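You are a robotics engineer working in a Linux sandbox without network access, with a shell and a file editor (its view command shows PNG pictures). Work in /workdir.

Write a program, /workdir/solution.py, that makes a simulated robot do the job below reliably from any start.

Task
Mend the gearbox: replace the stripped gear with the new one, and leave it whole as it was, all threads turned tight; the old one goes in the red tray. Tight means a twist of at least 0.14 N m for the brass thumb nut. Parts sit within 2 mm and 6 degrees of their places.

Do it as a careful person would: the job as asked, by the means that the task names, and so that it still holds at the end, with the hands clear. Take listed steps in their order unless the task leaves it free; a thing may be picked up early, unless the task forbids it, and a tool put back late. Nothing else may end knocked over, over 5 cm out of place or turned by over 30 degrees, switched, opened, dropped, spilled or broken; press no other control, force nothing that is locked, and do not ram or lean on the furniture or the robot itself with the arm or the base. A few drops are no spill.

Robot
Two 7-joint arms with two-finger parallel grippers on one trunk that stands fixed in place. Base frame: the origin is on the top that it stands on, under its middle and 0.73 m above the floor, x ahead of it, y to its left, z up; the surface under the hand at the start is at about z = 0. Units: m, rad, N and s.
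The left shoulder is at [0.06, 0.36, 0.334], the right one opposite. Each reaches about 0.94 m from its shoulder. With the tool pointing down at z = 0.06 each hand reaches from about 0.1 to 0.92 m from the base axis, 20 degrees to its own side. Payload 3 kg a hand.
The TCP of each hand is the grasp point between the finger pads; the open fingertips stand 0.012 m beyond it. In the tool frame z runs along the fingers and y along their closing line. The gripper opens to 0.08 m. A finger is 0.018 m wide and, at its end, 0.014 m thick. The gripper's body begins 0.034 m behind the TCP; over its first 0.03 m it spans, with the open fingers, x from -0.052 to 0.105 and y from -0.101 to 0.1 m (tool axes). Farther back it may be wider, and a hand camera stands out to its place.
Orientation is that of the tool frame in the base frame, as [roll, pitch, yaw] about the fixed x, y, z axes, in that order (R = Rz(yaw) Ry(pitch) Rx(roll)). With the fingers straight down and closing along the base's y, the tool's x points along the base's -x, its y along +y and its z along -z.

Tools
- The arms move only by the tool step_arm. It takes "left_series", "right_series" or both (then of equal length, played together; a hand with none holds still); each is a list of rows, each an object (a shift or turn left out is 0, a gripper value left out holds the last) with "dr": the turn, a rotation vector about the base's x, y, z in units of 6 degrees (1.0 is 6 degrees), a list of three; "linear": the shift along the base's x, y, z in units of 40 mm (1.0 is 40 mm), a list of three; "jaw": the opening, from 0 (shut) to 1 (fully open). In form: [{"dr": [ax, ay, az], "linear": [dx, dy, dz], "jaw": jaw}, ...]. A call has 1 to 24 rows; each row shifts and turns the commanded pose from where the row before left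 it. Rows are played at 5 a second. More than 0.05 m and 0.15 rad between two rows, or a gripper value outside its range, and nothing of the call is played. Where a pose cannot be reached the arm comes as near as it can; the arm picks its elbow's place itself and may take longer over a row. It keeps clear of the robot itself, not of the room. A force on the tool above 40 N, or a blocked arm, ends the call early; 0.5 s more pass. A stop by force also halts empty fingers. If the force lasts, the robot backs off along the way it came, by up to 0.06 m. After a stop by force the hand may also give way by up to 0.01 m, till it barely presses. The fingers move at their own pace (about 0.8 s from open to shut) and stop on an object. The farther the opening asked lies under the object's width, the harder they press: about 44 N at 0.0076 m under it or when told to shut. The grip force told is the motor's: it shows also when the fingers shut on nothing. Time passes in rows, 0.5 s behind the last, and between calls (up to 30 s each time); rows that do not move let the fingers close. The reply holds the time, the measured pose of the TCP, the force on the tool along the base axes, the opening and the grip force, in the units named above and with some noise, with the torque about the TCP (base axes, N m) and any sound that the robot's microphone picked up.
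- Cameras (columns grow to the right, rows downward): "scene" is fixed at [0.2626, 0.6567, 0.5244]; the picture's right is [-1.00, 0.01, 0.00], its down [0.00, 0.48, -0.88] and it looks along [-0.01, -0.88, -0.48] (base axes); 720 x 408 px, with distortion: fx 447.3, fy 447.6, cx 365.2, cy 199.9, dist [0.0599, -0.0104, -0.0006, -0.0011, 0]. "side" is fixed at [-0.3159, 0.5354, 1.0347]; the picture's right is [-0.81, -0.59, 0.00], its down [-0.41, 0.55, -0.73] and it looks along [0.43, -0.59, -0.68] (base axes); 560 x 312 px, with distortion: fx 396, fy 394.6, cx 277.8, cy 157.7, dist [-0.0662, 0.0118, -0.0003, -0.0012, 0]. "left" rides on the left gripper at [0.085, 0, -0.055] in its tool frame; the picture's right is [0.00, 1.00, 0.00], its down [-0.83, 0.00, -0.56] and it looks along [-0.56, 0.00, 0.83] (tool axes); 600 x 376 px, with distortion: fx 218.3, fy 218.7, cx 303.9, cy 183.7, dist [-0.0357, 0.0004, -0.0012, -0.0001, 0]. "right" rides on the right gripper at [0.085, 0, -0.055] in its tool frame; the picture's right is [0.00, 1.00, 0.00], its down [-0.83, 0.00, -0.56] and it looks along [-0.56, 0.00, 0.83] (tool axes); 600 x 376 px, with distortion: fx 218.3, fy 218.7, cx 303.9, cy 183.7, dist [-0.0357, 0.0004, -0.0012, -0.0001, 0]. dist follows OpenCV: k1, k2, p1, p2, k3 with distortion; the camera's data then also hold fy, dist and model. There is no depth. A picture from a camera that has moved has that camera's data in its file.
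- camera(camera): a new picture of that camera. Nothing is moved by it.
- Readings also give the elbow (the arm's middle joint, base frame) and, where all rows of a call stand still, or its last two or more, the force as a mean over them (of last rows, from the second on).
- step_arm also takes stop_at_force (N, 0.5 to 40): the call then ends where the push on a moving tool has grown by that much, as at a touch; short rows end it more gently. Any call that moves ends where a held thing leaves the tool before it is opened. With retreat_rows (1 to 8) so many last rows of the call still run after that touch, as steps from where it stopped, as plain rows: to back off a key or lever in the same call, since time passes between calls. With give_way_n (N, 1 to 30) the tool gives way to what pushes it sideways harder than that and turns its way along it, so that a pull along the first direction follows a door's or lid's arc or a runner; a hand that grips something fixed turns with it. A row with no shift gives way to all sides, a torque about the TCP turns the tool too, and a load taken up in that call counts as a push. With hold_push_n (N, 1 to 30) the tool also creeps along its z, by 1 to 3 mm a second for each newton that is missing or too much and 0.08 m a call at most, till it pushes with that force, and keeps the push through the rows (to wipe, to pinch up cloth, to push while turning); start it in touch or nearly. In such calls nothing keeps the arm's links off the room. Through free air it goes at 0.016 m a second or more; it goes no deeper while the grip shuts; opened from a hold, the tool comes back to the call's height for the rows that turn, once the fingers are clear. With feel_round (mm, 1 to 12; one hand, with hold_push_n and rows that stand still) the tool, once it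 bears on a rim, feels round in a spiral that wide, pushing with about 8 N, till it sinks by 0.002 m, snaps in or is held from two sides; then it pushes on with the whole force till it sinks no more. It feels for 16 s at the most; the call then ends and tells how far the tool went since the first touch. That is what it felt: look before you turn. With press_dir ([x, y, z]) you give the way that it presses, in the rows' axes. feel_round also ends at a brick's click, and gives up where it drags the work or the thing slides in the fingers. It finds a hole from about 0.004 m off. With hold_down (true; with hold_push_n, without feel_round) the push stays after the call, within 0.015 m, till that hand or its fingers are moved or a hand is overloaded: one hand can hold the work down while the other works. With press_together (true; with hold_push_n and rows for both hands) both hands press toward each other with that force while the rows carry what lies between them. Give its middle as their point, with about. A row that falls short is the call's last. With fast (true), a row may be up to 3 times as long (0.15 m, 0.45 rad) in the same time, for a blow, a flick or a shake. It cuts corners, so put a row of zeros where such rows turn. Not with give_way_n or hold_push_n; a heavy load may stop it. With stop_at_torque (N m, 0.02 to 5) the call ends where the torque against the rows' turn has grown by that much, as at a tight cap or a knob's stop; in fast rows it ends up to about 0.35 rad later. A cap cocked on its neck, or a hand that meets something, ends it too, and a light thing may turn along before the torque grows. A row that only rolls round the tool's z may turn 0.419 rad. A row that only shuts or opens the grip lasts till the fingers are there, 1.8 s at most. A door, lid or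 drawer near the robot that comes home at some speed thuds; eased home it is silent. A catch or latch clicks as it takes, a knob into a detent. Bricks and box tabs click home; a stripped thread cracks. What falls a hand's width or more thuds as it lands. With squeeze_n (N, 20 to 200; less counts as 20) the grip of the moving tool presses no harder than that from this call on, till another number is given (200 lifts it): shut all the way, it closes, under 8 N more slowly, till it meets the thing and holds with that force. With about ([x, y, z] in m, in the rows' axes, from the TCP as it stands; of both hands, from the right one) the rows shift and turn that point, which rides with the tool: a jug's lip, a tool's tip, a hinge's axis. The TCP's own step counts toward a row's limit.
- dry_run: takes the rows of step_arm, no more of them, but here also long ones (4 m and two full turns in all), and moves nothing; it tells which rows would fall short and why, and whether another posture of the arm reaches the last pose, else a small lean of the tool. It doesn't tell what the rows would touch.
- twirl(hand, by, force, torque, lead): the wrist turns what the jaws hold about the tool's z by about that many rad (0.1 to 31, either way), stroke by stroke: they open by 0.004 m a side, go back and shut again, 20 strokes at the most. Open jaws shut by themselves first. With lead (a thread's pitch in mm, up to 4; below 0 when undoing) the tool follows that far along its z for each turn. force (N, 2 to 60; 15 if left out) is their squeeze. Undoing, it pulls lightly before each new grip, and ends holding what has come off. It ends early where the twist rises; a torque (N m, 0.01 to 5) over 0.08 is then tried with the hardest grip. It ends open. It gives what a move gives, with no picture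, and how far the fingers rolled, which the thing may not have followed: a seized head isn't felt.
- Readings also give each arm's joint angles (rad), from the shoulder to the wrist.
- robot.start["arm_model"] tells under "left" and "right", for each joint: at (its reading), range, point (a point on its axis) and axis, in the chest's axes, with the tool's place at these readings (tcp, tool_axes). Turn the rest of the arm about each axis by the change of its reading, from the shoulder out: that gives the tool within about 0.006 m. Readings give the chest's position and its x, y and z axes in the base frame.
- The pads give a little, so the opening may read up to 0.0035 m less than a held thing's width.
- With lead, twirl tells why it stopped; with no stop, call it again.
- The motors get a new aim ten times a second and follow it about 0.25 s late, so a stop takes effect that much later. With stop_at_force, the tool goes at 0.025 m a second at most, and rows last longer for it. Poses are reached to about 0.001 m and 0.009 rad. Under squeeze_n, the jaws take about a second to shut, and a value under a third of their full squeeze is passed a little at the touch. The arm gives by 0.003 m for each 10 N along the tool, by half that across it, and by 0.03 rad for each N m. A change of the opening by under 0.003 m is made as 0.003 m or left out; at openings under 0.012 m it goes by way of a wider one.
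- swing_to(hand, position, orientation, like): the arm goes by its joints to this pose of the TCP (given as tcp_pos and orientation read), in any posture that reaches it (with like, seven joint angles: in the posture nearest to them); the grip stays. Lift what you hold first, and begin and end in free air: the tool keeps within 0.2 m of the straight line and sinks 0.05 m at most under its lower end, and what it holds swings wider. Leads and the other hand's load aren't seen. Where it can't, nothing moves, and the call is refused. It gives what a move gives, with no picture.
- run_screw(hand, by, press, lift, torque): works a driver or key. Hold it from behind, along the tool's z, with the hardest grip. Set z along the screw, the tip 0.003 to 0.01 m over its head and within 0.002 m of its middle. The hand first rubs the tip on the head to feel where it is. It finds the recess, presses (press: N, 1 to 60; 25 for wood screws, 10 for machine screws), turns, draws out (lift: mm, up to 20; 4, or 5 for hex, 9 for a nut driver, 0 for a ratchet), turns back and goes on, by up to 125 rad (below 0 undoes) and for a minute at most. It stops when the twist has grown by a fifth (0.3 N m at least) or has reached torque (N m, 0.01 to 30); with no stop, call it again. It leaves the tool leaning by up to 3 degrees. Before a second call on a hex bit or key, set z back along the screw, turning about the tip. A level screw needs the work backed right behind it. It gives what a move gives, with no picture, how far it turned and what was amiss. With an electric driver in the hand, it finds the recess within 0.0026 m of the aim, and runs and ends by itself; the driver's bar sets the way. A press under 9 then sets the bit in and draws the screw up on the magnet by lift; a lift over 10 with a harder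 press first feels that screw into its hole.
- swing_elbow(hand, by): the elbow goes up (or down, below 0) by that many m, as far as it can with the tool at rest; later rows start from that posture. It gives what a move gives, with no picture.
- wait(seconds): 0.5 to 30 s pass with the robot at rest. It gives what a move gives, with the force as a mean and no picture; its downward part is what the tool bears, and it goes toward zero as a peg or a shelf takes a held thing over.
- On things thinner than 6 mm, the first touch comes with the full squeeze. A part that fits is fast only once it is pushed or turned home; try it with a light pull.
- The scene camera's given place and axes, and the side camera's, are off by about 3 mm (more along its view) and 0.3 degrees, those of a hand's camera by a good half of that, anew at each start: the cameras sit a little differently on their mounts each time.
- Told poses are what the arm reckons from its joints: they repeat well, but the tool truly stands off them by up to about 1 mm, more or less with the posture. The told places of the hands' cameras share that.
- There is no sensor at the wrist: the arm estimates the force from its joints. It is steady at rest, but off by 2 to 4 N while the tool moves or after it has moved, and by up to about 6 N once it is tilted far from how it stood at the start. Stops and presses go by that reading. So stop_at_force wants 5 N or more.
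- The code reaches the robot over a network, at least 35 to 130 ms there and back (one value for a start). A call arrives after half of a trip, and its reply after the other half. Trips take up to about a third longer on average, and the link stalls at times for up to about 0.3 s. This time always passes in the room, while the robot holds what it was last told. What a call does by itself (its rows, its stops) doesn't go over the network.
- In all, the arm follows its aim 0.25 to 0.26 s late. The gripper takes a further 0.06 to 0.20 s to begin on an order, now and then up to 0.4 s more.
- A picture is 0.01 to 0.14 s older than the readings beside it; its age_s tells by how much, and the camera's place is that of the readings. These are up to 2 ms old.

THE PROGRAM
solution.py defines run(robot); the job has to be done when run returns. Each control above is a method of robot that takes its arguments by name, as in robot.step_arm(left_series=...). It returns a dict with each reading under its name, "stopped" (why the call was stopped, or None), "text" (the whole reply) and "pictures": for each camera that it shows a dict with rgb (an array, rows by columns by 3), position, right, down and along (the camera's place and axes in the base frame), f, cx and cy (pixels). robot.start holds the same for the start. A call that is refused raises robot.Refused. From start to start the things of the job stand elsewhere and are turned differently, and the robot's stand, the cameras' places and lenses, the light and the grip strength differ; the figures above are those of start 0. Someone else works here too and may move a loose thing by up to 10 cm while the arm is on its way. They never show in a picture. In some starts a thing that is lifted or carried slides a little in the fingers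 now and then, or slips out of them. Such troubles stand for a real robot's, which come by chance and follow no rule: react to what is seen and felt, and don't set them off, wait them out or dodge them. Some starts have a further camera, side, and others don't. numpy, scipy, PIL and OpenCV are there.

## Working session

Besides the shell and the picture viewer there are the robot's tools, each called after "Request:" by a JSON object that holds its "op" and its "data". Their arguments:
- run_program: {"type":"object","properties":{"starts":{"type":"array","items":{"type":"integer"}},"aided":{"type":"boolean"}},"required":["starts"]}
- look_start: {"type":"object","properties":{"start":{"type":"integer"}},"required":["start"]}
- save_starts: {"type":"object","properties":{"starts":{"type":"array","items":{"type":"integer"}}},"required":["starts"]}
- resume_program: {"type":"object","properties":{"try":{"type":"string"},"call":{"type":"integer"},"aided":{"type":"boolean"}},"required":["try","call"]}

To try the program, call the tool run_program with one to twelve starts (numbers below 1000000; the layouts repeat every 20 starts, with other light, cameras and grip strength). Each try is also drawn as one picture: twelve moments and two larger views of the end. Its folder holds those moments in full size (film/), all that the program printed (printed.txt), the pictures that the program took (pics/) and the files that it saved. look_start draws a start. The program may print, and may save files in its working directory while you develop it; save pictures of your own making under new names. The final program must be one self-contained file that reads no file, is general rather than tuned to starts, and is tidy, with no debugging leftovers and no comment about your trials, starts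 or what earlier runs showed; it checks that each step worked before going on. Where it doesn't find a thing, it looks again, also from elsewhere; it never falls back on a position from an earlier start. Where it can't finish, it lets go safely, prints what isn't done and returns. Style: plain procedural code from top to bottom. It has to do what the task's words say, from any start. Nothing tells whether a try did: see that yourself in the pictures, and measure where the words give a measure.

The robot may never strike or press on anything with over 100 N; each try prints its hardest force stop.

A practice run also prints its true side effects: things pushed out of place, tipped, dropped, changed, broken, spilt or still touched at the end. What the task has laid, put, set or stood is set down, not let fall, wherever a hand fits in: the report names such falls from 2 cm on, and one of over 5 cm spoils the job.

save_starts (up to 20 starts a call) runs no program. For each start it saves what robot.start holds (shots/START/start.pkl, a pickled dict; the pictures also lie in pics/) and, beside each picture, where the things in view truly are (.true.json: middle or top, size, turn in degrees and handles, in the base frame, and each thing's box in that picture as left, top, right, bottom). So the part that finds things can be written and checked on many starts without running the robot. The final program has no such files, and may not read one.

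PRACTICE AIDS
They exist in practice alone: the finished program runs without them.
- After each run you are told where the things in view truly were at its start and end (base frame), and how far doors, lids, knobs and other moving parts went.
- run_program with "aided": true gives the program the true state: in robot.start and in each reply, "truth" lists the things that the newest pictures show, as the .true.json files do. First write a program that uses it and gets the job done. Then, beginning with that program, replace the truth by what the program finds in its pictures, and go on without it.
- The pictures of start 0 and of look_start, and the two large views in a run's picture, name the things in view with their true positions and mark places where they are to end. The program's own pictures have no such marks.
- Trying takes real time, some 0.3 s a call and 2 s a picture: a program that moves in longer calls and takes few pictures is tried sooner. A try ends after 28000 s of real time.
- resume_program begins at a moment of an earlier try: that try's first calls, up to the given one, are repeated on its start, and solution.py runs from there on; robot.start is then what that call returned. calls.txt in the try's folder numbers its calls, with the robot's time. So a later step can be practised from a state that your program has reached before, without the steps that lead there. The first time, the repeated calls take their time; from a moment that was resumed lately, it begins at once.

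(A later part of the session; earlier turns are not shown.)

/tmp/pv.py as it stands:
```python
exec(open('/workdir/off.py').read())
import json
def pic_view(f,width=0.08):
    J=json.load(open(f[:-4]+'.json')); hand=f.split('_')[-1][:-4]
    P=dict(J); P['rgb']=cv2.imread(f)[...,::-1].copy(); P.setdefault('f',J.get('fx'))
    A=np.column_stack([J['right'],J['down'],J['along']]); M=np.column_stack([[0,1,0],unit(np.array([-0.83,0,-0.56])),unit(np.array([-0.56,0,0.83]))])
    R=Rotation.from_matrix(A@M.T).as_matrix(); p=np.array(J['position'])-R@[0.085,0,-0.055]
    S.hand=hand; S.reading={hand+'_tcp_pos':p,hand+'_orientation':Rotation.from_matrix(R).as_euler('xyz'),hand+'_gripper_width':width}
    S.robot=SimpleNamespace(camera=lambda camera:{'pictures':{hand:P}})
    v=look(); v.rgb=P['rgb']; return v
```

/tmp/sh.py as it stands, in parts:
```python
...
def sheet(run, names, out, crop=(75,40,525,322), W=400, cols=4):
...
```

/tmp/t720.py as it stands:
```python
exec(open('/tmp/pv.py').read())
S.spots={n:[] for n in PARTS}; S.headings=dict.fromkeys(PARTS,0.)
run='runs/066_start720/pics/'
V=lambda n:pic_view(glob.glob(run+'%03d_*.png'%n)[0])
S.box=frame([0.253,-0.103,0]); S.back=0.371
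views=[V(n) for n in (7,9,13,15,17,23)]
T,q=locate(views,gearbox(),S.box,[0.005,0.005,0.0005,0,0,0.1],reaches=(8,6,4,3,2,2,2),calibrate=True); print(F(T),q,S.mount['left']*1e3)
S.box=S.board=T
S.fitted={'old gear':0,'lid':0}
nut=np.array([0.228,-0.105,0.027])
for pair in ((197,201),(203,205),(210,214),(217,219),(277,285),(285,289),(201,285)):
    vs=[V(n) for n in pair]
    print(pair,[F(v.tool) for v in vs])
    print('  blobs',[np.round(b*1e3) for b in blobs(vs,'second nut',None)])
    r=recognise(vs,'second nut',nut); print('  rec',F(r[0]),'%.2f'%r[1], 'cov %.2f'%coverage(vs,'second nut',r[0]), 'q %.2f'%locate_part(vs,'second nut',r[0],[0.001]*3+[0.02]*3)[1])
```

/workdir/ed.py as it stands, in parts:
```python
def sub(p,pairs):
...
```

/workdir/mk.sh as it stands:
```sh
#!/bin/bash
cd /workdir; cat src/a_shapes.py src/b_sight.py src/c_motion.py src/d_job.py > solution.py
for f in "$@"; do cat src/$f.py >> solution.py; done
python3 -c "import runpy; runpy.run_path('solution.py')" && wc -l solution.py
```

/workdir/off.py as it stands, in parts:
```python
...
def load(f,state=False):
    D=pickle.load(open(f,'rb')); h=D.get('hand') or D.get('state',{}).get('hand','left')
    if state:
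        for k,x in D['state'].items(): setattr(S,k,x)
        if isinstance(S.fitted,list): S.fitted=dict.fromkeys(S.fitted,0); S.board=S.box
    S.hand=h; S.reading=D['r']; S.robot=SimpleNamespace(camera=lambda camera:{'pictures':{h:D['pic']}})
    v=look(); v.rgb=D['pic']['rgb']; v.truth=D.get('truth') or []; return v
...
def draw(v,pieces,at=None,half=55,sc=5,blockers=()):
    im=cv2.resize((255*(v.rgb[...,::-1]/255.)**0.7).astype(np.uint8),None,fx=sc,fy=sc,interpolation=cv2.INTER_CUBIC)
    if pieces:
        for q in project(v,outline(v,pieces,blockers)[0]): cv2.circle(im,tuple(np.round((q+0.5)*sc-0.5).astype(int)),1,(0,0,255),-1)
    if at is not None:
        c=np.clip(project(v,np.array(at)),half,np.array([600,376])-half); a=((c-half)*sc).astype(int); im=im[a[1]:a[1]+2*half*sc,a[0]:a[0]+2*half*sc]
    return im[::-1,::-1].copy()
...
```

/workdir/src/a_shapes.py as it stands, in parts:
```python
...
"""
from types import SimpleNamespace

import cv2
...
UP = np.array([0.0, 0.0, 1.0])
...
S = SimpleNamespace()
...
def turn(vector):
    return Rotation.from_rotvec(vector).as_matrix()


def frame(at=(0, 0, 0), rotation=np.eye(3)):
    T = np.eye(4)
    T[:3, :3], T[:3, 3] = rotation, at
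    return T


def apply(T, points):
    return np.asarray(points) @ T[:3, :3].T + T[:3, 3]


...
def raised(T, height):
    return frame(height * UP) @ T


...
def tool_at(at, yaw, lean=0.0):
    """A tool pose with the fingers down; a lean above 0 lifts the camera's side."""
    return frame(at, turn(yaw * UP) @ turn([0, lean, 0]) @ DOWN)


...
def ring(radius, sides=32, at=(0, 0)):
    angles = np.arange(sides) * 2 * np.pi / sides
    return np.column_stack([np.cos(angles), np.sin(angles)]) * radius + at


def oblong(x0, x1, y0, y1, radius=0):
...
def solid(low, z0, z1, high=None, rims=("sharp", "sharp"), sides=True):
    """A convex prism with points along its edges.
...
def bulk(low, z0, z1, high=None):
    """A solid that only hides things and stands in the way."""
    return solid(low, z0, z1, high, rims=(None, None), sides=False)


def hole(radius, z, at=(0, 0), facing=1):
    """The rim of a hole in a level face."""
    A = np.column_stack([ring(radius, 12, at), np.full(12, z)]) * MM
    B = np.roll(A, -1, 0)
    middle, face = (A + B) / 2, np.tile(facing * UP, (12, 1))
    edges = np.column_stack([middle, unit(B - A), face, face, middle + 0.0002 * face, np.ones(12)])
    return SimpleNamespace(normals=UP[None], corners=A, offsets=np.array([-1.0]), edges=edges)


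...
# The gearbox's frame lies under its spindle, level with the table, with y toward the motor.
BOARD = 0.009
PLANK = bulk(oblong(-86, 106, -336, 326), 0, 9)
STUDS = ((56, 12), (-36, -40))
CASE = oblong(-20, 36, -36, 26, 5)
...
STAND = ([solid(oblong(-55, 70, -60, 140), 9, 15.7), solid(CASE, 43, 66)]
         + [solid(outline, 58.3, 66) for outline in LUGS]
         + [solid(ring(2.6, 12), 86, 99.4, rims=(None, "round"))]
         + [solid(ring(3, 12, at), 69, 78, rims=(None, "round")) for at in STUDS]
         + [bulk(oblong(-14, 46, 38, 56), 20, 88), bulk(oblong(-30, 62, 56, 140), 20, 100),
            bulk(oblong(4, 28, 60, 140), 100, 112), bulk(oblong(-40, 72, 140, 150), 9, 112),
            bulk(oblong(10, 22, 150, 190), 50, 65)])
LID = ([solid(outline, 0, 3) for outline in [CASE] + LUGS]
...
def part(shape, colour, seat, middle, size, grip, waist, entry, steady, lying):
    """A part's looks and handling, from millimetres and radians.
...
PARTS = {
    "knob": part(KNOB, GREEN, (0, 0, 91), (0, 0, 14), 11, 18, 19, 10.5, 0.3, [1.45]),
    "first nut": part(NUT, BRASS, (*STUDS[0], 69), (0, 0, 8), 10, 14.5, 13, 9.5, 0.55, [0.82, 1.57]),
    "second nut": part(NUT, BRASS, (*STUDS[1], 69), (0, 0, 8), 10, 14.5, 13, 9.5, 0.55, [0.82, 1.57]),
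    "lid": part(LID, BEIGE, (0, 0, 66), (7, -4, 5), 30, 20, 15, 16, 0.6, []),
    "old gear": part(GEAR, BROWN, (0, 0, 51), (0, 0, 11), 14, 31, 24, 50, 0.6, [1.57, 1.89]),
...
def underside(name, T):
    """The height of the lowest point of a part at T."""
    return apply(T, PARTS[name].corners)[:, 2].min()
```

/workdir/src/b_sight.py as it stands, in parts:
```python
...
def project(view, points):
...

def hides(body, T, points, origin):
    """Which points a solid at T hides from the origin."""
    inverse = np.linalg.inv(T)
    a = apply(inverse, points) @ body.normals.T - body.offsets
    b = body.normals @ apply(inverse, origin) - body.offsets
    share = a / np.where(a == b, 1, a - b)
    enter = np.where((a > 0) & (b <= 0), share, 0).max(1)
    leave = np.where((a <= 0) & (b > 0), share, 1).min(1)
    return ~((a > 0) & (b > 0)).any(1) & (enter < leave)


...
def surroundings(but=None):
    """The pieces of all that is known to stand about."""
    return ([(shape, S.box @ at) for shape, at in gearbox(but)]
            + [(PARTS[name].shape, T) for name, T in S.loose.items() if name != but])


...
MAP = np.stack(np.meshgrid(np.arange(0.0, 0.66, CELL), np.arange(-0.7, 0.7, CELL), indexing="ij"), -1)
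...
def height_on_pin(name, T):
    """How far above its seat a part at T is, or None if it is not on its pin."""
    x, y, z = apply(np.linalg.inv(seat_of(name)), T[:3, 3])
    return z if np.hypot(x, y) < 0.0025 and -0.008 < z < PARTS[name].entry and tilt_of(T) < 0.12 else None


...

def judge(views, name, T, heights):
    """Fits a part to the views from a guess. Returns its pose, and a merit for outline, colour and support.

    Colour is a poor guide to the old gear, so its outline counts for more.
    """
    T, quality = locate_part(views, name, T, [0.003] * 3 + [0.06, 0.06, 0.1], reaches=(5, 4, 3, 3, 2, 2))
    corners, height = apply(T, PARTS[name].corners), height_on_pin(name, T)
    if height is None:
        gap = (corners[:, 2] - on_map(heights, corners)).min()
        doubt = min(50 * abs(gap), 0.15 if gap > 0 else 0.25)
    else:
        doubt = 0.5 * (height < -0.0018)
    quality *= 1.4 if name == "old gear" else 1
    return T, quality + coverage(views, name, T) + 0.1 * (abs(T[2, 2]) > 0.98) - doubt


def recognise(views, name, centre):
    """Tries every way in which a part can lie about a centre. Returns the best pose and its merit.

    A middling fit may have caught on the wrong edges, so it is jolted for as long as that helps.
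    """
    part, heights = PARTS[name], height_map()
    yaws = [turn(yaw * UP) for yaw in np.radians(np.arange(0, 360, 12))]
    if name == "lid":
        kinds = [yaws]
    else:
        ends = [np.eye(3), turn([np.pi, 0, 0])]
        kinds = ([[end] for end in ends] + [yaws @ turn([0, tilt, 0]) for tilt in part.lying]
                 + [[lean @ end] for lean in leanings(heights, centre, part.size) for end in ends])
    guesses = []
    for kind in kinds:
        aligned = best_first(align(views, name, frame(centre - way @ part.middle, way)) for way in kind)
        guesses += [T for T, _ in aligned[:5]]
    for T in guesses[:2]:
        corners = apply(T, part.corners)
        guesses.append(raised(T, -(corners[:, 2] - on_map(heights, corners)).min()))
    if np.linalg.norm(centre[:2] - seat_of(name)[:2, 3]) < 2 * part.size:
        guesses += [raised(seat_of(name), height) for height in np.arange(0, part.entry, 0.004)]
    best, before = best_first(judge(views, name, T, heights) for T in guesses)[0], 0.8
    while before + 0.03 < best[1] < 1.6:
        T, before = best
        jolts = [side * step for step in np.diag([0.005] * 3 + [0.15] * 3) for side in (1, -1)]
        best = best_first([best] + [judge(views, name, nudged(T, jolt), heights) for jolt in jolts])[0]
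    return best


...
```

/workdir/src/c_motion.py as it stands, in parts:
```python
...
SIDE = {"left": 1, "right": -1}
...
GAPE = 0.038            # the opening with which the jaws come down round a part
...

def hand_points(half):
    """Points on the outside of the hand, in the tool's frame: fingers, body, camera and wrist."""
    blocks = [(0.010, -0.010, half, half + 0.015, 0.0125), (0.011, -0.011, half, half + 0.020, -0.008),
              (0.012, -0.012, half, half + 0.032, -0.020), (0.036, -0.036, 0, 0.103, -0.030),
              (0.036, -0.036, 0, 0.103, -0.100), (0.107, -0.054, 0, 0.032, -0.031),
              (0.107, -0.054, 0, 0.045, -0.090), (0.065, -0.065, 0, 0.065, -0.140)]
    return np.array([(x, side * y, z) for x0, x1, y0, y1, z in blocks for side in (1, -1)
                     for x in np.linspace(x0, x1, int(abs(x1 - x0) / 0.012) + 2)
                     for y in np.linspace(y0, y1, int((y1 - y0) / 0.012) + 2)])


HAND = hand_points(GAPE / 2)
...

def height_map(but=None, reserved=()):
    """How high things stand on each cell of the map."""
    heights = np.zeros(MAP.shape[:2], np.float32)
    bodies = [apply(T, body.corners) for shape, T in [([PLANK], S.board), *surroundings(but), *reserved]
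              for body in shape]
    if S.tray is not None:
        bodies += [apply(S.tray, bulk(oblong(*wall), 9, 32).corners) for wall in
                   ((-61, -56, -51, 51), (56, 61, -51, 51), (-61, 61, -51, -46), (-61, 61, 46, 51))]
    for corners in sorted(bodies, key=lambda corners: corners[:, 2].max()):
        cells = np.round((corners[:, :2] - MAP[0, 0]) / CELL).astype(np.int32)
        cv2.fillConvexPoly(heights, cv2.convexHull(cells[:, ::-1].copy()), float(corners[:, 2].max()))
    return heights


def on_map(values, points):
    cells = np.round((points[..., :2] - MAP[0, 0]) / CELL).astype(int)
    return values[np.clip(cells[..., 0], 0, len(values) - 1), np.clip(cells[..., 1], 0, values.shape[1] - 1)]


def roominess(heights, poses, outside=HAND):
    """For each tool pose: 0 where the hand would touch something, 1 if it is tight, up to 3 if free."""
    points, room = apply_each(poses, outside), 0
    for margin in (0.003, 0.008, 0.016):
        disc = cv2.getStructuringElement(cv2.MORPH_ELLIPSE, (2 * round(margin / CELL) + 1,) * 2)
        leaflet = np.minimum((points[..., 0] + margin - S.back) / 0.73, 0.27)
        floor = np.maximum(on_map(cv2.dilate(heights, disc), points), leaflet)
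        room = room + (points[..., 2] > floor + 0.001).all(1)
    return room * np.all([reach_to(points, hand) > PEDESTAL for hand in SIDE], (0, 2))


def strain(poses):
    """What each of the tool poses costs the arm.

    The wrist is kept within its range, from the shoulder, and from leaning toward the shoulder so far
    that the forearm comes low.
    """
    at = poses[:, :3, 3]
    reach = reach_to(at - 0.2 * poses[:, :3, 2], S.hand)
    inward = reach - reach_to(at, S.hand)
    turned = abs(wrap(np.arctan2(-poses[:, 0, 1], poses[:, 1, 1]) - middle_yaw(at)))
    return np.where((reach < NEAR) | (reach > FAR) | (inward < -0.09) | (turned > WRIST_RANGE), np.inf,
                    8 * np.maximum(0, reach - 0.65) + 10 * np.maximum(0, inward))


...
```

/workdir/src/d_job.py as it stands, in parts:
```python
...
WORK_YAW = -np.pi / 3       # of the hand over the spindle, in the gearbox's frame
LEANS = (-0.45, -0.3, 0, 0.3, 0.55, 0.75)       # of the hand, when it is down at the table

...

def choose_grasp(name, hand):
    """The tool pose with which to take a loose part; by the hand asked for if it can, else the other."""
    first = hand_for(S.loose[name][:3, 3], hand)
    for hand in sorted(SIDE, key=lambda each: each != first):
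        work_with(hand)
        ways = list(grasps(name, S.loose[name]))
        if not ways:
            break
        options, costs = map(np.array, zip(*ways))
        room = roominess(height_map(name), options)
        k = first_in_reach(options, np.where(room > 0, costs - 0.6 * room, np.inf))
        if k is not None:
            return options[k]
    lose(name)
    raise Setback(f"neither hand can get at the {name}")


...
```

View /tmp/a.png

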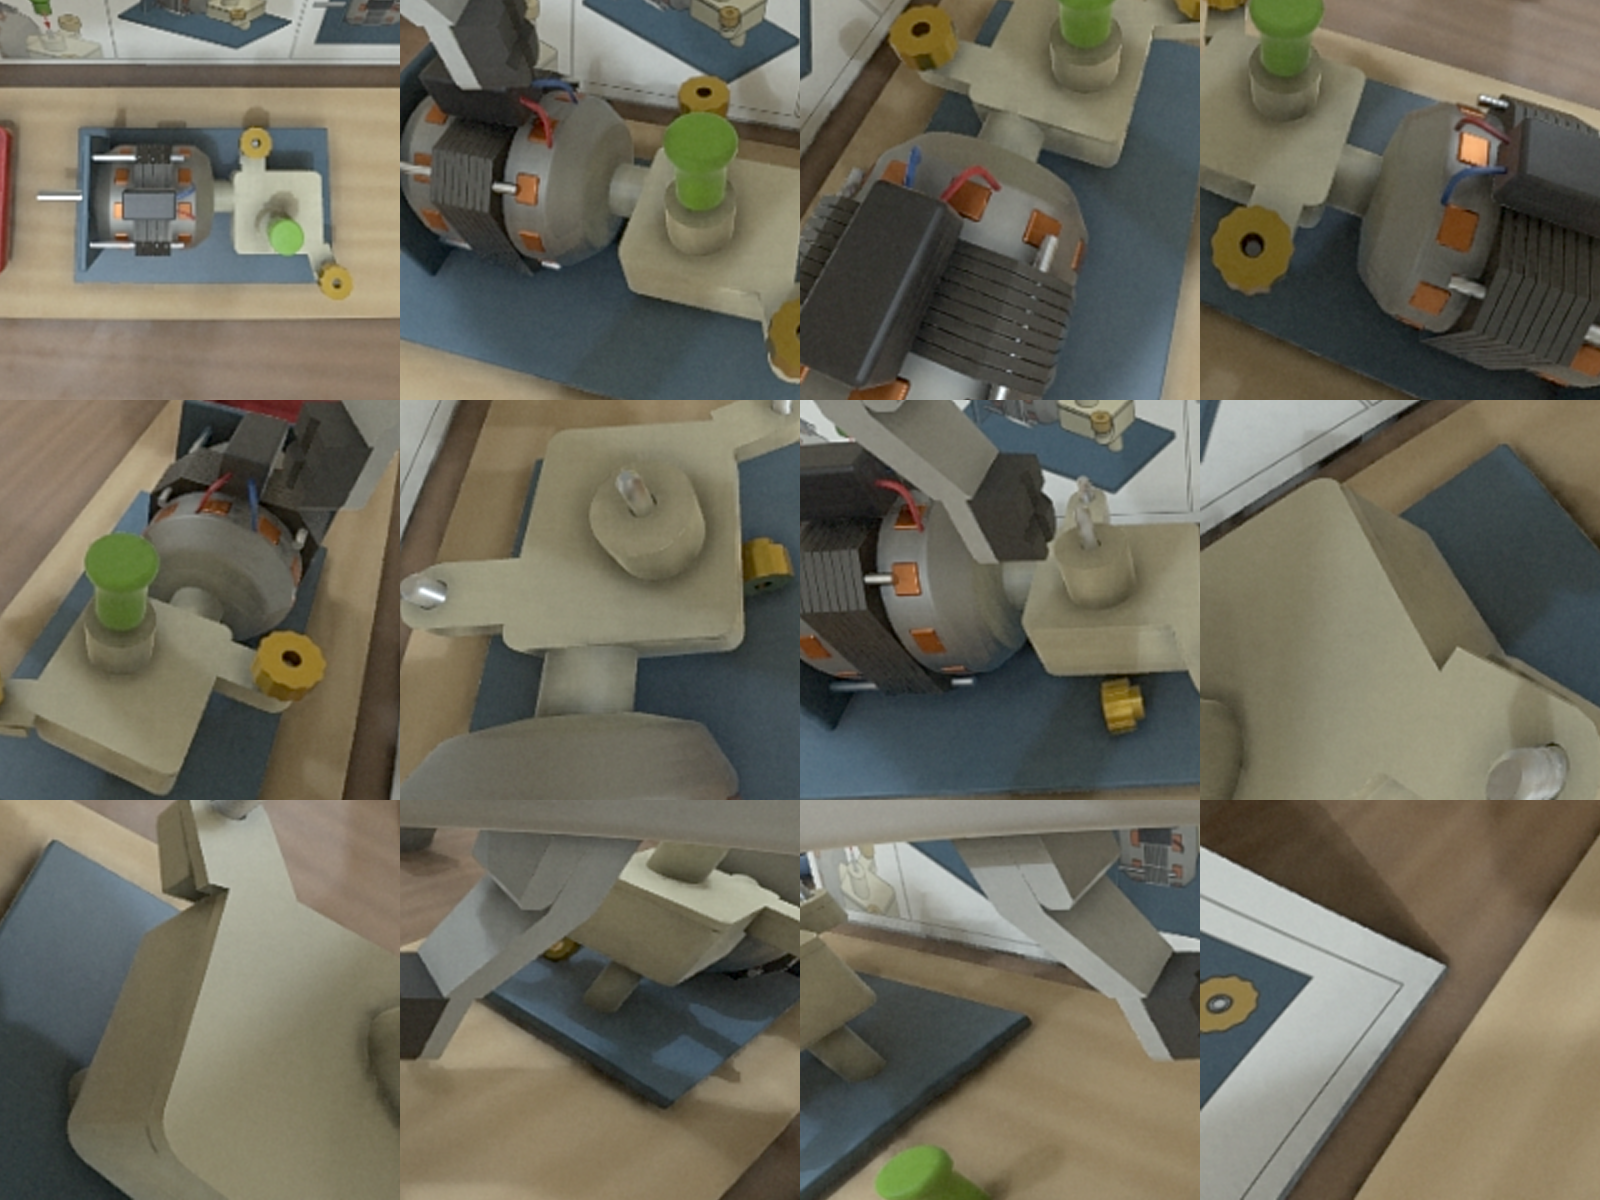

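```bash
cd /workdir; python3 - <<'E'
import json,glob,numpy as np
for s in sorted(glob.glob('shots/*'),key=lambda p:int(p.split('/')[-1]))[:20]:
    T={}
    for f in glob.glob(s+'/pics/*.true.json'):
        J=json.load(open(f)); J=J if isinstance(J,list) else J.get('things',J)
        for t in J: T.setdefault(t['name'],t)
    if s.endswith('/0'):
        for n,t in T.items(): print(n,{k:v for k,v in t.items() if k not in('name','box')})
    lid=np.array(T['gearbox lid']['centre'])-[0.01,-0.011,0]
    print(s,np.round(lid,3),[(n[:10],np.round((np.array(t.get('centre',t.get('top')))-lid)[:2]*1e3).astype(int).tolist(),t.get('yaw')) for n,t in T.items() if 'leaf' in n or 'tray' in n or 'board' in n])
E
```

```text
gear {'centre': [0.239, -0.315, 0.025], 'size': [0.027, 0.027, 0.032], 'yaw': 171.0, 'tilt': 0, 'foot_top_z': [0.009, 0.041]}
gearbox lid {'centre': [0.263, -0.114, 0.076], 'size': [0.074, 0.108, 0.021], 'yaw': -90.0, 'tilt': 0, 'foot_top_z': [0.066, 0.087]}
brass thumb nut {'centre': [0.309, -0.091, 0.076], 'size': [0.022, 0.022, 0.014], 'yaw': -90.0, 'tilt': 0, 'foot_top_z': [0.069, 0.083]}
swing knob {'centre': [0.253, -0.103, 0.104], 'size': [0.021, 0.021, 0.025], 'yaw': -90.0, 'tilt': 0, 'foot_top_z': [0.091, 0.116]}
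scrap {'top': [0.263, 0.152, 0.013], 'size': [0.094, 0.114], 'yaw': -90.0}
gearbox leaflet {'centre': [0.476, -0.083, 0.133], 'size': [0.42, 0.193, 0.265], 'yaw': -90.0, 'tilt': 0, 'foot_top_z': [0.0, 0.265]}
yellow t-shirt {'centre': [0.479, -0.503, 0.035], 'corners': [[0.377, -0.439, 0.008], [0.441, -0.588, 0.01], [0.588, -0.57, 0.004], [0.507, -0.403, 0.006]], 'top_z': 0.128, 'own_corners': [[0.56, -0.507, 0.002], [0.484, -0.526, 0.001], [0.463, -0.405, 0.001], [0.54, -0.576, 0.003]], 'lies_open': 0.17, 'neck': [0.388, -0.45, 0.002]}
motor on its stand {'centre': [0.26, -0.049, 0.061], 'size': [0.228, 0.125, 0.103], 'yaw': -90.0, 'tilt': 0, 'foot_top_z': [0.009, 0.112]}
shots/0 [ 0.253 -0.103  0.076] [('gearbox le', [223, 20], -90.0)]
shots/1 [ 0.253 -0.053  0.076] [('gearbox le', [248, -16], -97.0)]
shots/2 [ 0.253 -0.103  0.076] [('gearbox le', [268, 22], -90.0), ('red tray', [10, 255], -90.0)]
shots/3 [ 0.253 -0.053  0.076] [('gearbox le', [265, 40], -88.0), ('red tray', [10, 255], -90.0), ('repair boa', [10, -5], -90.0)]
shots/4 [ 0.253 -0.053  0.076] [('gearbox le', [256, -12], -93.0)]
shots/5 [ 0.253 -0.053  0.076] [('gearbox le', [226, -67], -89.0), ('red tray', [10, 255], -90.0), ('repair boa', [10, -5], -90.0)]
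shots/6 [0.253 0.047 0.076] [('gearbox le', [264, 36], -93.0), ('red tray', [10, 255], -90.0), ('repair boa', [10, -5], -90.0)]
shots/7 [ 0.253 -0.053  0.076] [('gearbox le', [231, -37], -89.0), ('red tray', [10, 255], -90.0)]
shots/8 [ 0.253 -0.053  0.076] [('gearbox le', [249, 27], -93.0)]
shots/9 [ 0.253 -0.053  0.076] [('gearbox le', [250, 5], -96.0)]
shots/10 [ 0.253 -0.053  0.076] [('gearbox le', [241, -1], -95.0)]
shots/11 [ 0.253 -0.053  0.076] [('gearbox le', [235, -16], -90.0)]
shots/12 [0.253 0.047 0.076] [('gearbox le', [256, -33], -95.0), ('repair boa', [10, -5], -90.0), ('red tray', [10, 255], -90.0)]
shots/13 [ 0.253 -0.053  0.076] [('gearbox le', [230, -69], -92.0), ('red tray', [10, 255], -90.0)]
shots/14 [ 0.253 -0.003  0.076] [('gearbox le', [249, -60], -84.0), ('red tray', [10, 255], -90.0)]
shots/15 [0.253 0.047 0.076] [('gearbox le', [255, -42], -93.0), ('red tray', [10, 255], -90.0), ('repair boa', [10, -5], -90.0)]
shots/16 [ 0.253 -0.053  0.076] [('gearbox le', [265, -42], -92.0), ('red tray', [10, 255], -90.0), ('repair boa', [10, -5], -90.0)]
shots/17 [ 0.253 -0.053  0.076] [('gearbox le', [257, -52], -89.0), ('repair boa', [10, -5], -90.0)]
shots/18 [ 0.253 -0.053  0.076] [('gearbox le', [243, -29], -85.0), ('red tray', [10, 255], -90.0)]
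shots/19 [ 0.253 -0.053  0.076] [('gearbox le', [263, -3], -89.0), ('repair boa', [10, -5], -90.0)]
```

```bash
cd /workdir; cat > /tmp/g2.py <<'E'
exec(open('/tmp/t720.py').read().split("nut=np")[0])
def drum(r0,r1,y0,y1,sides=16,at=(16,56),spin=0):
    o=lambda r:ring(r,sides)@turn(spin*UP)[:2,:2].T+(at[0],-at[1])
    b=solid(o(r0),y0,y1,o(r1)); R=turn([-np.pi/2,0,0])
    return ([b],frame(rotation=R))
P=[drum(11,11,26,42),drum(24,36,42,54),drum(36,36,54,74),drum(45,45,74,98,8,spin=np.pi/8),drum(36,36,98,128)]
P+=[drum(2.5,2.5,64,140,8,at=(16+a,56+b)) for a in(-30,30) for b in (-30,30)]
P+=[([solid(oblong(4,28,68,104),95,112)],frame()),([solid(oblong(-45,70,135,140),15,100)],frame()),([solid(ring(6.5,12),16,43)],frame())]
ims=[]
for n in (7,13,15,17,23,201,298,260):
    v=V(n)
    ims.append(draw(v,[(s,S.box@T) for s,T in P],at=apply(S.box,[0.016,0.06,0.05]),half=66 if n==7 else 100,sc=3 if n==7 else 2,blockers=[([b for b in STAND[:7]],S.box)]))
    ims[-1]=cv2.resize(ims[-1],(400,400))
sheet(ims,4)
E
python3 /tmp/g2.py
```

```text
<252.9 -102.1 0.2 y0.001 t0.000> 0.7893654 [ 0.31 -0.38  0.06 -2.62  2.87  3.09]
```

View /tmp/a.png

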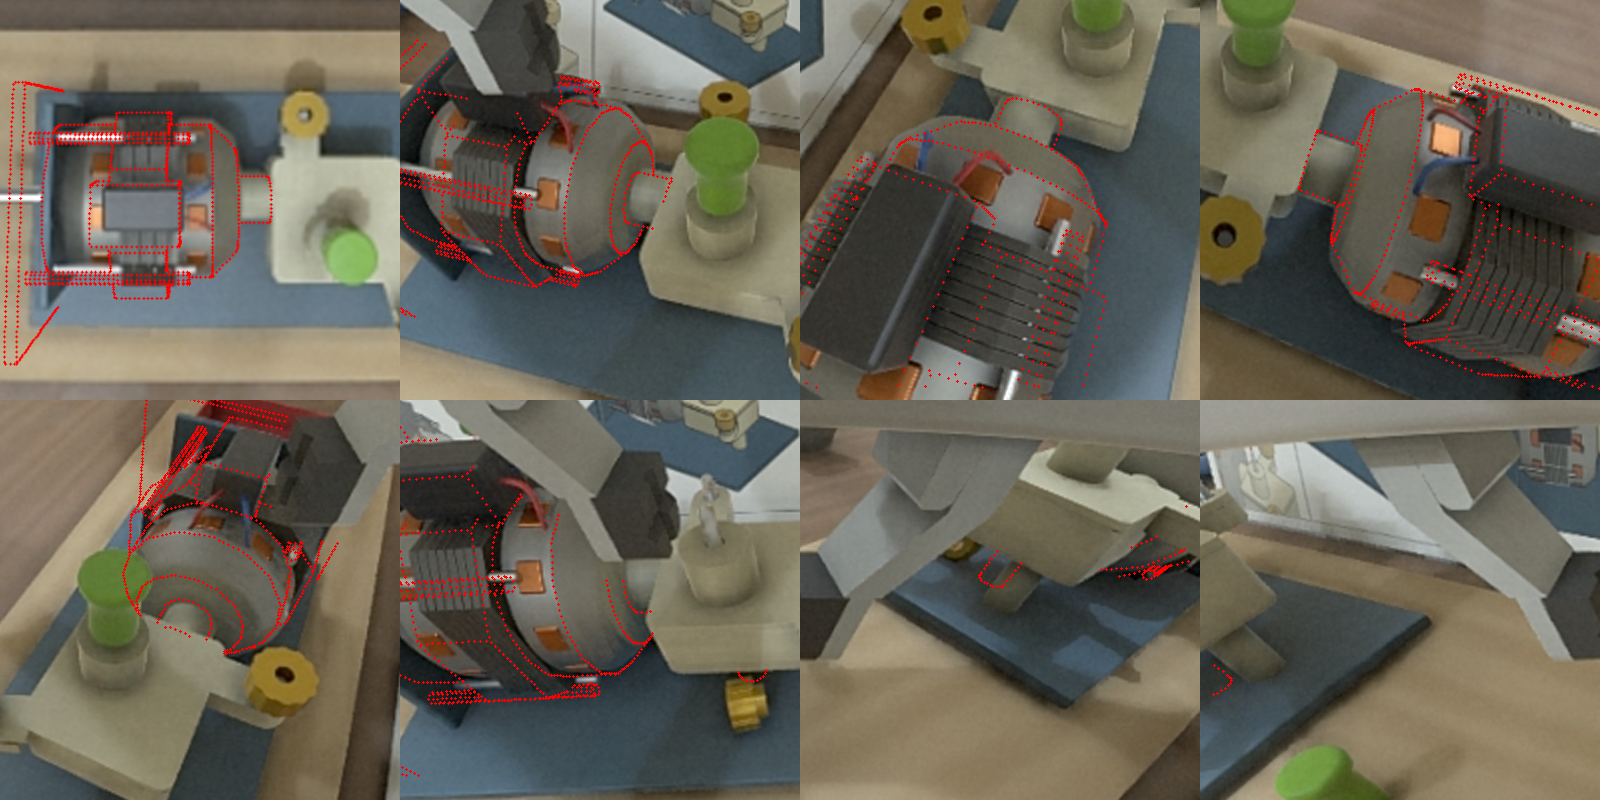

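```bash
cd /workdir; cat ed.py; cat > /tmp/e1.py <<'E'
exec(open('/workdir/ed.py').read())
sub('a_shapes',[
('''def hole(radius''','''def drum(r0, r1, y0, y1):
    """A round bulk about the motor's axis."""
    body, onto = bulk(ring(r0, 16, (16, -56)), y0, y1, ring(r1, 16, (16, -56))), turn([-np.pi / 2, 0, 0])
    body.normals, body.corners = body.normals @ onto.T, body.corners @ onto.T
    return body


def hole(radius'''),
('''BOARD = 0.009
PLANK = bulk(oblong(-86, 106, -336, 326), 0, 9)
''','''BOARD, PLATE = 0.009, 0.0157
PLANK = bulk(oblong(-86, 106, -336, 326), 0, 9)
TRAY = [bulk(oblong(*wall), 9, 32)
        for wall in ((-61, -56, -51, 51), (56, 61, -51, 51), (-61, 61, -51, -46), (-61, 61, 46, 51))]
'''),
('''         + [bulk(oblong(-14, 46, 38, 56), 20, 88), bulk(oblong(-30, 62, 56, 140), 20, 100),
            bulk(oblong(4, 28, 60, 140), 100, 112), bulk(oblong(-40, 72, 140, 150), 9, 112),
            bulk(oblong(10, 22, 150, 190), 50, 65)])''',
'''         + [drum(12, 12, 26, 41), drum(25, 37, 41, 54), drum(37, 37, 54, 64), drum(43, 43, 64, 140),
            drum(6, 6, 145, 190), bulk(ring(8, 12, (8, -12)), 15, 43), bulk(oblong(4, 28, 60, 140), 90, 112),
            bulk(oblong(-55, 72, 128, 145), 9, 112)])'''),
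])
sub('b_sight',[
('''def judge(views''','''def gap_under(name, T, heights):
    """How far a part at T is above what it could rest on. Under the case and motor that is the plate."""
    corners = apply(T, PARTS[name].corners)
    support = on_map(heights, corners)
    support[(support > 0.06) & (underside(name, T) < 0.03)] = PLATE
    return (corners[:, 2] - support).min()


def judge(views'''),
('''    corners, height = apply(T, PARTS[name].corners), height_on_pin(name, T)
    if height is None:
        gap = (corners[:, 2] - on_map(heights, corners)).min()
''','''    gap, height = gap_under(name, T, heights), height_on_pin(name, T)
    if height is None:
'''),
('''    for T in guesses[:2]:
        corners = apply(T, part.corners)
        guesses.append(raised(T, -(corners[:, 2] - on_map(heights, corners)).min()))
''','''    guesses += [raised(T, -gap_under(name, T, heights)) for T in guesses[:2]]
'''),
])
sub('c_motion',[
('def hand_points(half):','def hand_points(half, spacing=0.012):'),
('int(abs(x1 - x0) / 0.012)','int(abs(x1 - x0) / spacing)'),
('int((y1 - y0) / 0.012)','int((y1 - y0) / spacing)'),
('''def height_map(but=None, reserved=()):
    """How high things stand on each cell of the map."""
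    heights = np.zeros(MAP.shape[:2], np.float32)
    bodies = [apply(T, body.corners) for shape, T in [([PLANK], S.board), *surroundings(but), *reserved]
              for body in shape]
    if S.tray is not None:
        bodies += [apply(S.tray, bulk(oblong(*wall), 9, 32).corners) for wall in
                   ((-61, -56, -51, 51), (56, 61, -51, 51), (-61, 61, -51, -46), (-61, 61, 46, 51))]
''','''def obstacles(but=None):
    return [([PLANK], S.board), *surroundings(but)] + [(TRAY, S.tray)] * (S.tray is not None)


def height_map(but=None, reserved=()):
    """How high things stand on each cell of the map."""
    heights = np.zeros(MAP.shape[:2], np.float32)
    bodies = [apply(T, body.corners) for shape, T in [*obstacles(but), *reserved] for body in shape]
'''),
])
E
python3 /tmp/e1.py; ./mk.sh; python3 /tmp/t720.py | grep -v blobs
```

```text
def sub(p,pairs):
    p='/workdir/src/'+p+'.py'; s=open(p).read()
    for a,b in pairs:
        if isinstance(a,tuple):
            assert s.count(a[0])==1,(p,a,s.count(a[0]))
            i=s.index(a[0]); j=s.index(a[1],i+1) if a[1] else len(s); s=s[:i]+b+s[j:]
        else:
            assert s.count(a)==1,(p,a,s.count(a)); s=s.replace(a,b)
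    open(p,'w').write(s)
1736 solution.py
<252.9 -102.1 0.2 y0.001 t0.000> 0.79838586 [ 0.31 -0.35  0.05 -2.52  2.9   2.99]
(197, 201) ['<218.1 -141.7 125.0 y1.730 t3.138>', '<217.8 -141.5 123.9 y0.185 t3.139>']
  rec <229.2 -110.6 26.8 y1.898 t1.531> 1.35 cov 0.62 q 0.73
(203, 205) ['<360.3 -39.2 299.5 y-0.004 t2.696>', '<361.1 -138.6 300.3 y0.003 t2.695>']
  rec <227.6 -101.5 16.0 y0.001 t0.003> 0.74 cov 0.06 q 0.57
(210, 214) ['<294.3 -367.4 84.7 y-1.966 t3.139>', '<294.0 -366.0 85.0 y-0.159 t3.139>']
  rec <212.0 -121.0 15.9 y0.000 t0.000> 0.10 cov 0.00 q 0.00
(217, 219) ['<359.6 -139.0 299.4 y0.013 t2.698>', '<359.6 -239.2 299.2 y-0.004 t2.697>']
  rec <226.3 -101.3 13.6 y-0.000 t0.023> 0.79 cov 0.06 q 0.75
(277, 285) ['<218.3 -141.9 124.8 y-2.509 t3.135>', '<217.9 -141.1 124.3 y0.077 t3.137>']
  rec <229.3 -110.8 26.9 y1.755 t1.538> 1.39 cov 0.64 q 0.79
(285, 289) ['<217.9 -141.1 124.3 y0.077 t3.137>', '<253.8 -231.6 84.9 y2.134 t3.139>']
  rec <232.3 -99.2 16.2 y-0.153 t0.034> 0.92 cov 0.30 q 0.51
(201, 285) ['<217.8 -141.5 123.9 y0.185 t3.139>', '<217.9 -141.1 124.3 y0.077 t3.137>']
  rec <235.8 -106.9 14.6 y1.782 t1.431> 1.37 cov 0.78 q 0.85
```

```bash
cd /workdir; cat > /tmp/e2.py <<'E'
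exec(open('/workdir/ed.py').read())
sub('a_shapes',[('from types import SimpleNamespace\n','from itertools import product\nfrom types import SimpleNamespace\n')])
sub('b_sight',[
('''def hides(body, T, points, origin):
    """Which points a solid at T hides from the origin."""
    inverse = np.linalg.inv(T)
    a = apply(inverse, points) @ body.normals.T - body.offsets
    b = body.normals @ apply(inverse, origin) - body.offsets
''','''def hides(body, T, points, origin, margin=0.0):
    """Which points a solid at T, grown by a margin, hides from the origin."""
    inverse = np.linalg.inv(T)
    a = apply(inverse, points) @ body.normals.T - body.offsets - margin
    b = body.normals @ apply(inverse, origin) - body.offsets - margin
''')])
sub('c_motion',[
('''def roominess(heights''','''def leaflet_height(points, margin):
    """How high the leaflet, which leans back behind the board, may stand at the points."""
    return np.minimum((points[..., 0] + margin - S.back) / 0.73, 0.27)


def roominess(heights'''),
('''        leaflet = np.minimum((points[..., 0] + margin - S.back) / 0.73, 0.27)
        floor = np.maximum(on_map(cv2.dilate(heights, disc), points), leaflet)
''','''        floor = np.maximum(on_map(cv2.dilate(heights, disc), points), leaflet_height(points, margin))
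'''),
('''def strain(poses)''','''def passes(pieces, pose, outside, margin):
    """Whether points that ride on the tool miss the pieces as the tool comes along its z to a pose."""
    points, behind = apply(pose, outside), apply(pose, -10 * UP)
    return ((points[:, 2] > leaflet_height(points, margin)).all()
            and not any(hides(body, T, points, behind, margin).any() for shape, T in pieces for body in shape))


def strain(poses)'''),
])
sub('d_job',[
('''def choose_grasp(name''','''def tight_grasps(name, T):
    """Ways to take a part at T by the fingertips: triples of a tool pose, the jaws' opening and a cost."""
    part, corners = PARTS[name], apply(T, PARTS[name].corners)
    for yaw, lean in product(np.arange(48) * np.pi / 24, np.arange(-0.4, 0.91, 0.1)):
        pose = tool_at([0, 0, 0], yaw, lean)
        closing, lowest = pose[:3, 1], apply(pose, HAND)[:, 2].min()
        span, skew = corners @ closing, abs(np.sin(2 * np.arcsin(T[:3, 2] @ closing)))
        for height, aside, depth in product((part.middle[2], part.waist), (0, -0.005, 0.005), (0.003, 0.008)):
            centre = apply(T, height * UP)
            centre += closing * ((span.min() + span.max()) / 2 - centre @ closing)
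            tool = frame(centre) @ pose @ frame([aside, 0, -depth])
            if np.ptp(span) < GAPE - 0.006 and tool[2, 3] + lowest > corners[:, 2].min() + 0.001:
                yield tool, np.ptp(span) + 0.007, abs(lean) + 2 * skew + 100 * (depth + abs(aside))


def choose_tight_grasp(name):
    """A tool pose and an opening with which the working hand gets at a part along its fingers, or None."""
    part, T, pieces = PARTS[name], S.loose[name], obstacles(name)
    ways = list(tight_grasps(name, T))
    if not ways:
        return None
    options, gapes, costs = map(np.array, zip(*ways))
    costs[roominess(height_map(name), options @ frame(-RUN_UP * UP)) == 0] = np.inf
    core = apply(T, 0.85 * part.corners + 0.15 * part.middle)
    for k in np.flatnonzero(np.isfinite(costs + strain(options))):
        hand, free = hand_points(gapes[k] / 2, 0.004), 0
        if passes(pieces, options[k], apply(np.linalg.inv(options[k]), core), 0):
            for margin in (0, 0.002, 0.004):
                if not passes(pieces, options[k], hand, margin):
                    break
                free += 1
        costs[k] += -0.8 * free if free else np.inf
    k = first_in_reach(options, costs)
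    return None if k is None else (options[k], gapes[k])


def choose_grasp(name'''),
('''LEANS = (-0.45''','''RUN_UP = 0.07               # from how far the hand goes along its fingers into a tight place
LEANS = (-0.45'''),
])
E
python3 /tmp/e2.py; ./mk.sh; cat > /tmp/t3.py <<'E'
exec(open('/workdir/off.py').read())
S.spots={n:[] for n in PARTS}; S.headings=dict.fromkeys(PARTS,0.)
def first_in_reach(options,costs):
    c=costs+strain(options); k=c.argmin(); S.n=np.isfinite(c).sum(); S.c=c[k]
    return k if np.isfinite(c[k]) else None
def setup(y,loose,fitted):
    S.box=S.board=frame([0.253,y,0]); S.back=0.371; S.tray=frame([0.263,y+0.255,0]); S.fitted=dict.fromkeys(fitted,0); S.loose=loose
def show(name):
    for S.hand in SIDE:
        t=time.time(); r=choose_tight_grasp(name)
        if r: 
            g=r[0]; print(S.hand,np.round(g[:3,3]*1e3),'yaw %.2f lean %.2f gape %.0f n %d cost %.2f'%(np.arctan2(-g[0,1],g[1,1]),np.arcsin(g[2,0]),r[1]*1e3,S.n,S.c),'%.1fs'%(time.time()-t))
        else: print(S.hand,None,'%.1fs'%(time.time()-t))
if __name__=='__main__':
    setup(-0.103,{'second nut':frame([0.2293,-0.1108,0.0266],turn(np.pi/2*UP+0.1*UP)@turn([0,np.pi/2,0])),'first nut':frame([0.292,-0.392,0.009])},['old gear','lid']); show('second nut')
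    setup(-0.053,{'first nut':frame([0.319,-0.143,0.009]),'knob':frame([0.324,-0.187,0.009]),'new gear':frame([0.337,-0.3,0.009])},['old gear','lid','second nut']); show('first nut')
    setup(0.047,{'first nut':frame([0.305,0.069,0.0157]),'knob':frame([0.338,-0.088,0.009])},['old gear','lid','second nut']); show('first nut')
    S.back=0.253+0.15; show('first nut')
E
python3 /tmp/t3.py; nproc
```

```text
1785 solution.py
left None 6.9s
right None 2.3s
left [ 318. -142.   30.] yaw 2.36 lean 0.10 gape 28 n 24 cost -0.70 25.5s
right [ 318. -142.   30.] yaw 2.36 lean 0.10 gape 28 n 24 cost -0.70 21.9s
left None 6.2s
right None 6.0s
left None 7.9s
right None 7.1s
2
```

```bash
cd /workdir; cat > /tmp/t4.py <<'E'
__name__='x'
exec(open('/tmp/t3.py').read())
def depth(name):
    T=S.loose[name]; pieces=obstacles(name); ways=list(tight_grasps(name,T)); options,gapes,costs=map(np.array,zip(*ways))
    st=strain(options); room=roominess(height_map(name),options@frame(-RUN_UP*UP)); res=[]
    for k in range(len(options)):
        if not np.isfinite(st[k]): continue
        H=hand_points(gapes[k]/2,0.008); P=apply(options[k],H); worst=(np.min((P[:,2]-leaflet_height(P,0))*0.6),'leaf',H[np.argmin(P[:,2]-leaflet_height(P,0))])
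        for i,(shape,A) in enumerate(pieces):
            Q=apply(np.linalg.inv(A),P)
            for j,b in enumerate(shape):
                if b.offsets[0]==-1: continue
                d=(Q@b.normals.T-b.offsets).max(1)
                if d.min()<worst[0]: worst=(d.min(),(i,j),H[d.argmin()])
            if worst[0]<-0.008: break
        res.append((worst[0],k,worst[1],worst[2]))
    res.sort(key=lambda r:-r[0])
    for d,k,w,h in res[:6]:
        g=options[k]; print('%.1f'%(d*1e3),np.round((g[:3,3]-S.box[:3,3])*1e3),'yaw %.2f lean %.2f gape %.0f'%(np.arctan2(-g[0,1],g[1,1]),np.arcsin(g[2,0]),gapes[k]*1e3),'room',room[k],w,np.round(h*1e3))
setup(-0.103,{'second nut':frame([0.2293,-0.1108,0.0266],turn(np.pi/2*UP+0.1*UP)@turn([0,np.pi/2,0])),'first nut':frame([0.292,-0.392,0.009])},['old gear','lid']); depth('second nut')
setup(0.047,{'first nut':frame([0.305,0.069,0.0157]),'knob':frame([0.338,-0.088,0.009])},['old gear','lid','second nut']); depth('first nut')
S.back=0.253+0.155; depth('first nut')
E
python3 /tmp/t4.py
```

```text
-1.0 [-27.  -1.  36.] yaw 3.14 lean 0.80 gape 23 room 3 (3, 2) [ 14.  40. -30.]
-1.0 [-27.  -1.  36.] yaw 3.14 lean 0.80 gape 23 room 3 (3, 2) [ 14.  40. -30.]
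-2.5 [-26.  -1.  36.] yaw 3.14 lean 0.70 gape 23 room 3 (1, 3) [  7.  40. -30.]
-2.5 [-26.  -1.  36.] yaw 3.14 lean 0.70 gape 23 room 3 (1, 3) [  7.  40. -30.]
-2.5 [-26.  -1.  36.] yaw -3.01 lean 0.70 gape 22 room 3 (1, 3) [  7.  32. -30.]
-2.5 [-26.  -1.  36.] yaw -3.01 lean 0.70 gape 22 room 3 (1, 3) [  7.  32. -30.]
-0.8 [56. 21. 35.] yaw -0.13 lean 0.60 gape 28 room 1 (3, 1) [ 14.  -8. -30.]
-2.8 [53. 22. 38.] yaw -0.00 lean 0.70 gape 28 room 0 (1, 8) [10. 29. 12.]
-2.9 [60. 21. 33.] yaw -0.13 lean 0.50 gape 28 room 3 (1, 10) [ 36.  48. -30.]
-3.1 [52. 22. 38.] yaw -0.13 lean 0.60 gape 28 room 2 (1, 2) [ 12. -14. -20.]
-3.5 [59. 20. 34.] yaw -0.26 lean 0.40 gape 28 room 3 (1, 9) [ 53.  32. -31.]
-3.7 [56. 20. 35.] yaw -0.52 lean 0.60 gape 28 room 1 (1, 13) [ 84.  26. -31.]
0.5 [58. 22. 34.] yaw -0.00 lean 0.80 gape 28 room 0 (1, 8) [10. 29. 12.]
0.1 [57. 21. 35.] yaw -0.13 lean 0.70 gape 28 room 3 (1, 5) [ 22.  -8. -30.]
-0.6 [58. 21. 34.] yaw -0.13 lean 0.80 gape 28 room 0 (1, 5) [ 29.  -8. -30.]
-0.7 [51. 23. 34.] yaw -0.39 lean 0.80 gape 28 room 0 (3, 1) [ 15.  -6. -31.]
-0.8 [56. 21. 35.] yaw -0.13 lean 0.60 gape 28 room 3 (3, 1) [ 14.  -8. -30.]
-0.9 [53. 22. 33.] yaw -0.13 lean 0.70 gape 28 room 3 (1, 5) [ 22.  -8. -30.]
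```

```bash
cd /workdir; cat > /tmp/g3.py <<'E'
exec(open('/workdir/off.py').read())
import json
ims=[]
for st,cam in (('start0/pics/000_scene','left'),('start0/pics/000_side','left'),('start0/pics/000_side','right'),('start0/pics/000_scene','right')):
    J=json.load(open(st+'.json')); im=cv2.imread(st+'.png')
    v=SimpleNamespace(camera=frame(J['position'],np.column_stack([J['right'],J['down'],J['along']])),hand='left',dist=J['dist'],focal=np.array([J.get('f',J.get('fx')),J['fy']]),centre=np.array([J['cx'],J['cy']]))
    tool=tool_at([0.4849,0.0108,0.3971],0) if cam=='left' else tool_at([0.393,-0.4127,0.3526],0)
    P=project(v,apply(tool,hand_points(0.04))); c=P.mean(0); half=int(np.abs(P-c).max()*1.25); sc=800/(2*half)
    M=np.array([[sc,0,-(c[0]-half)*sc],[0,sc,-(c[1]-half)*sc]]); a=cv2.warpAffine(im,M,(800,800),flags=cv2.INTER_CUBIC)
    for q in P: cv2.circle(a,tuple(np.round(M@[*q,1]).astype(int)),1,(0,0,255),-1)
    ims.append(cv2.resize(a,(600,600),interpolation=cv2.INTER_AREA))
sheet(ims,2)
E
python3 /tmp/g3.py
```

```text
(no output)
```

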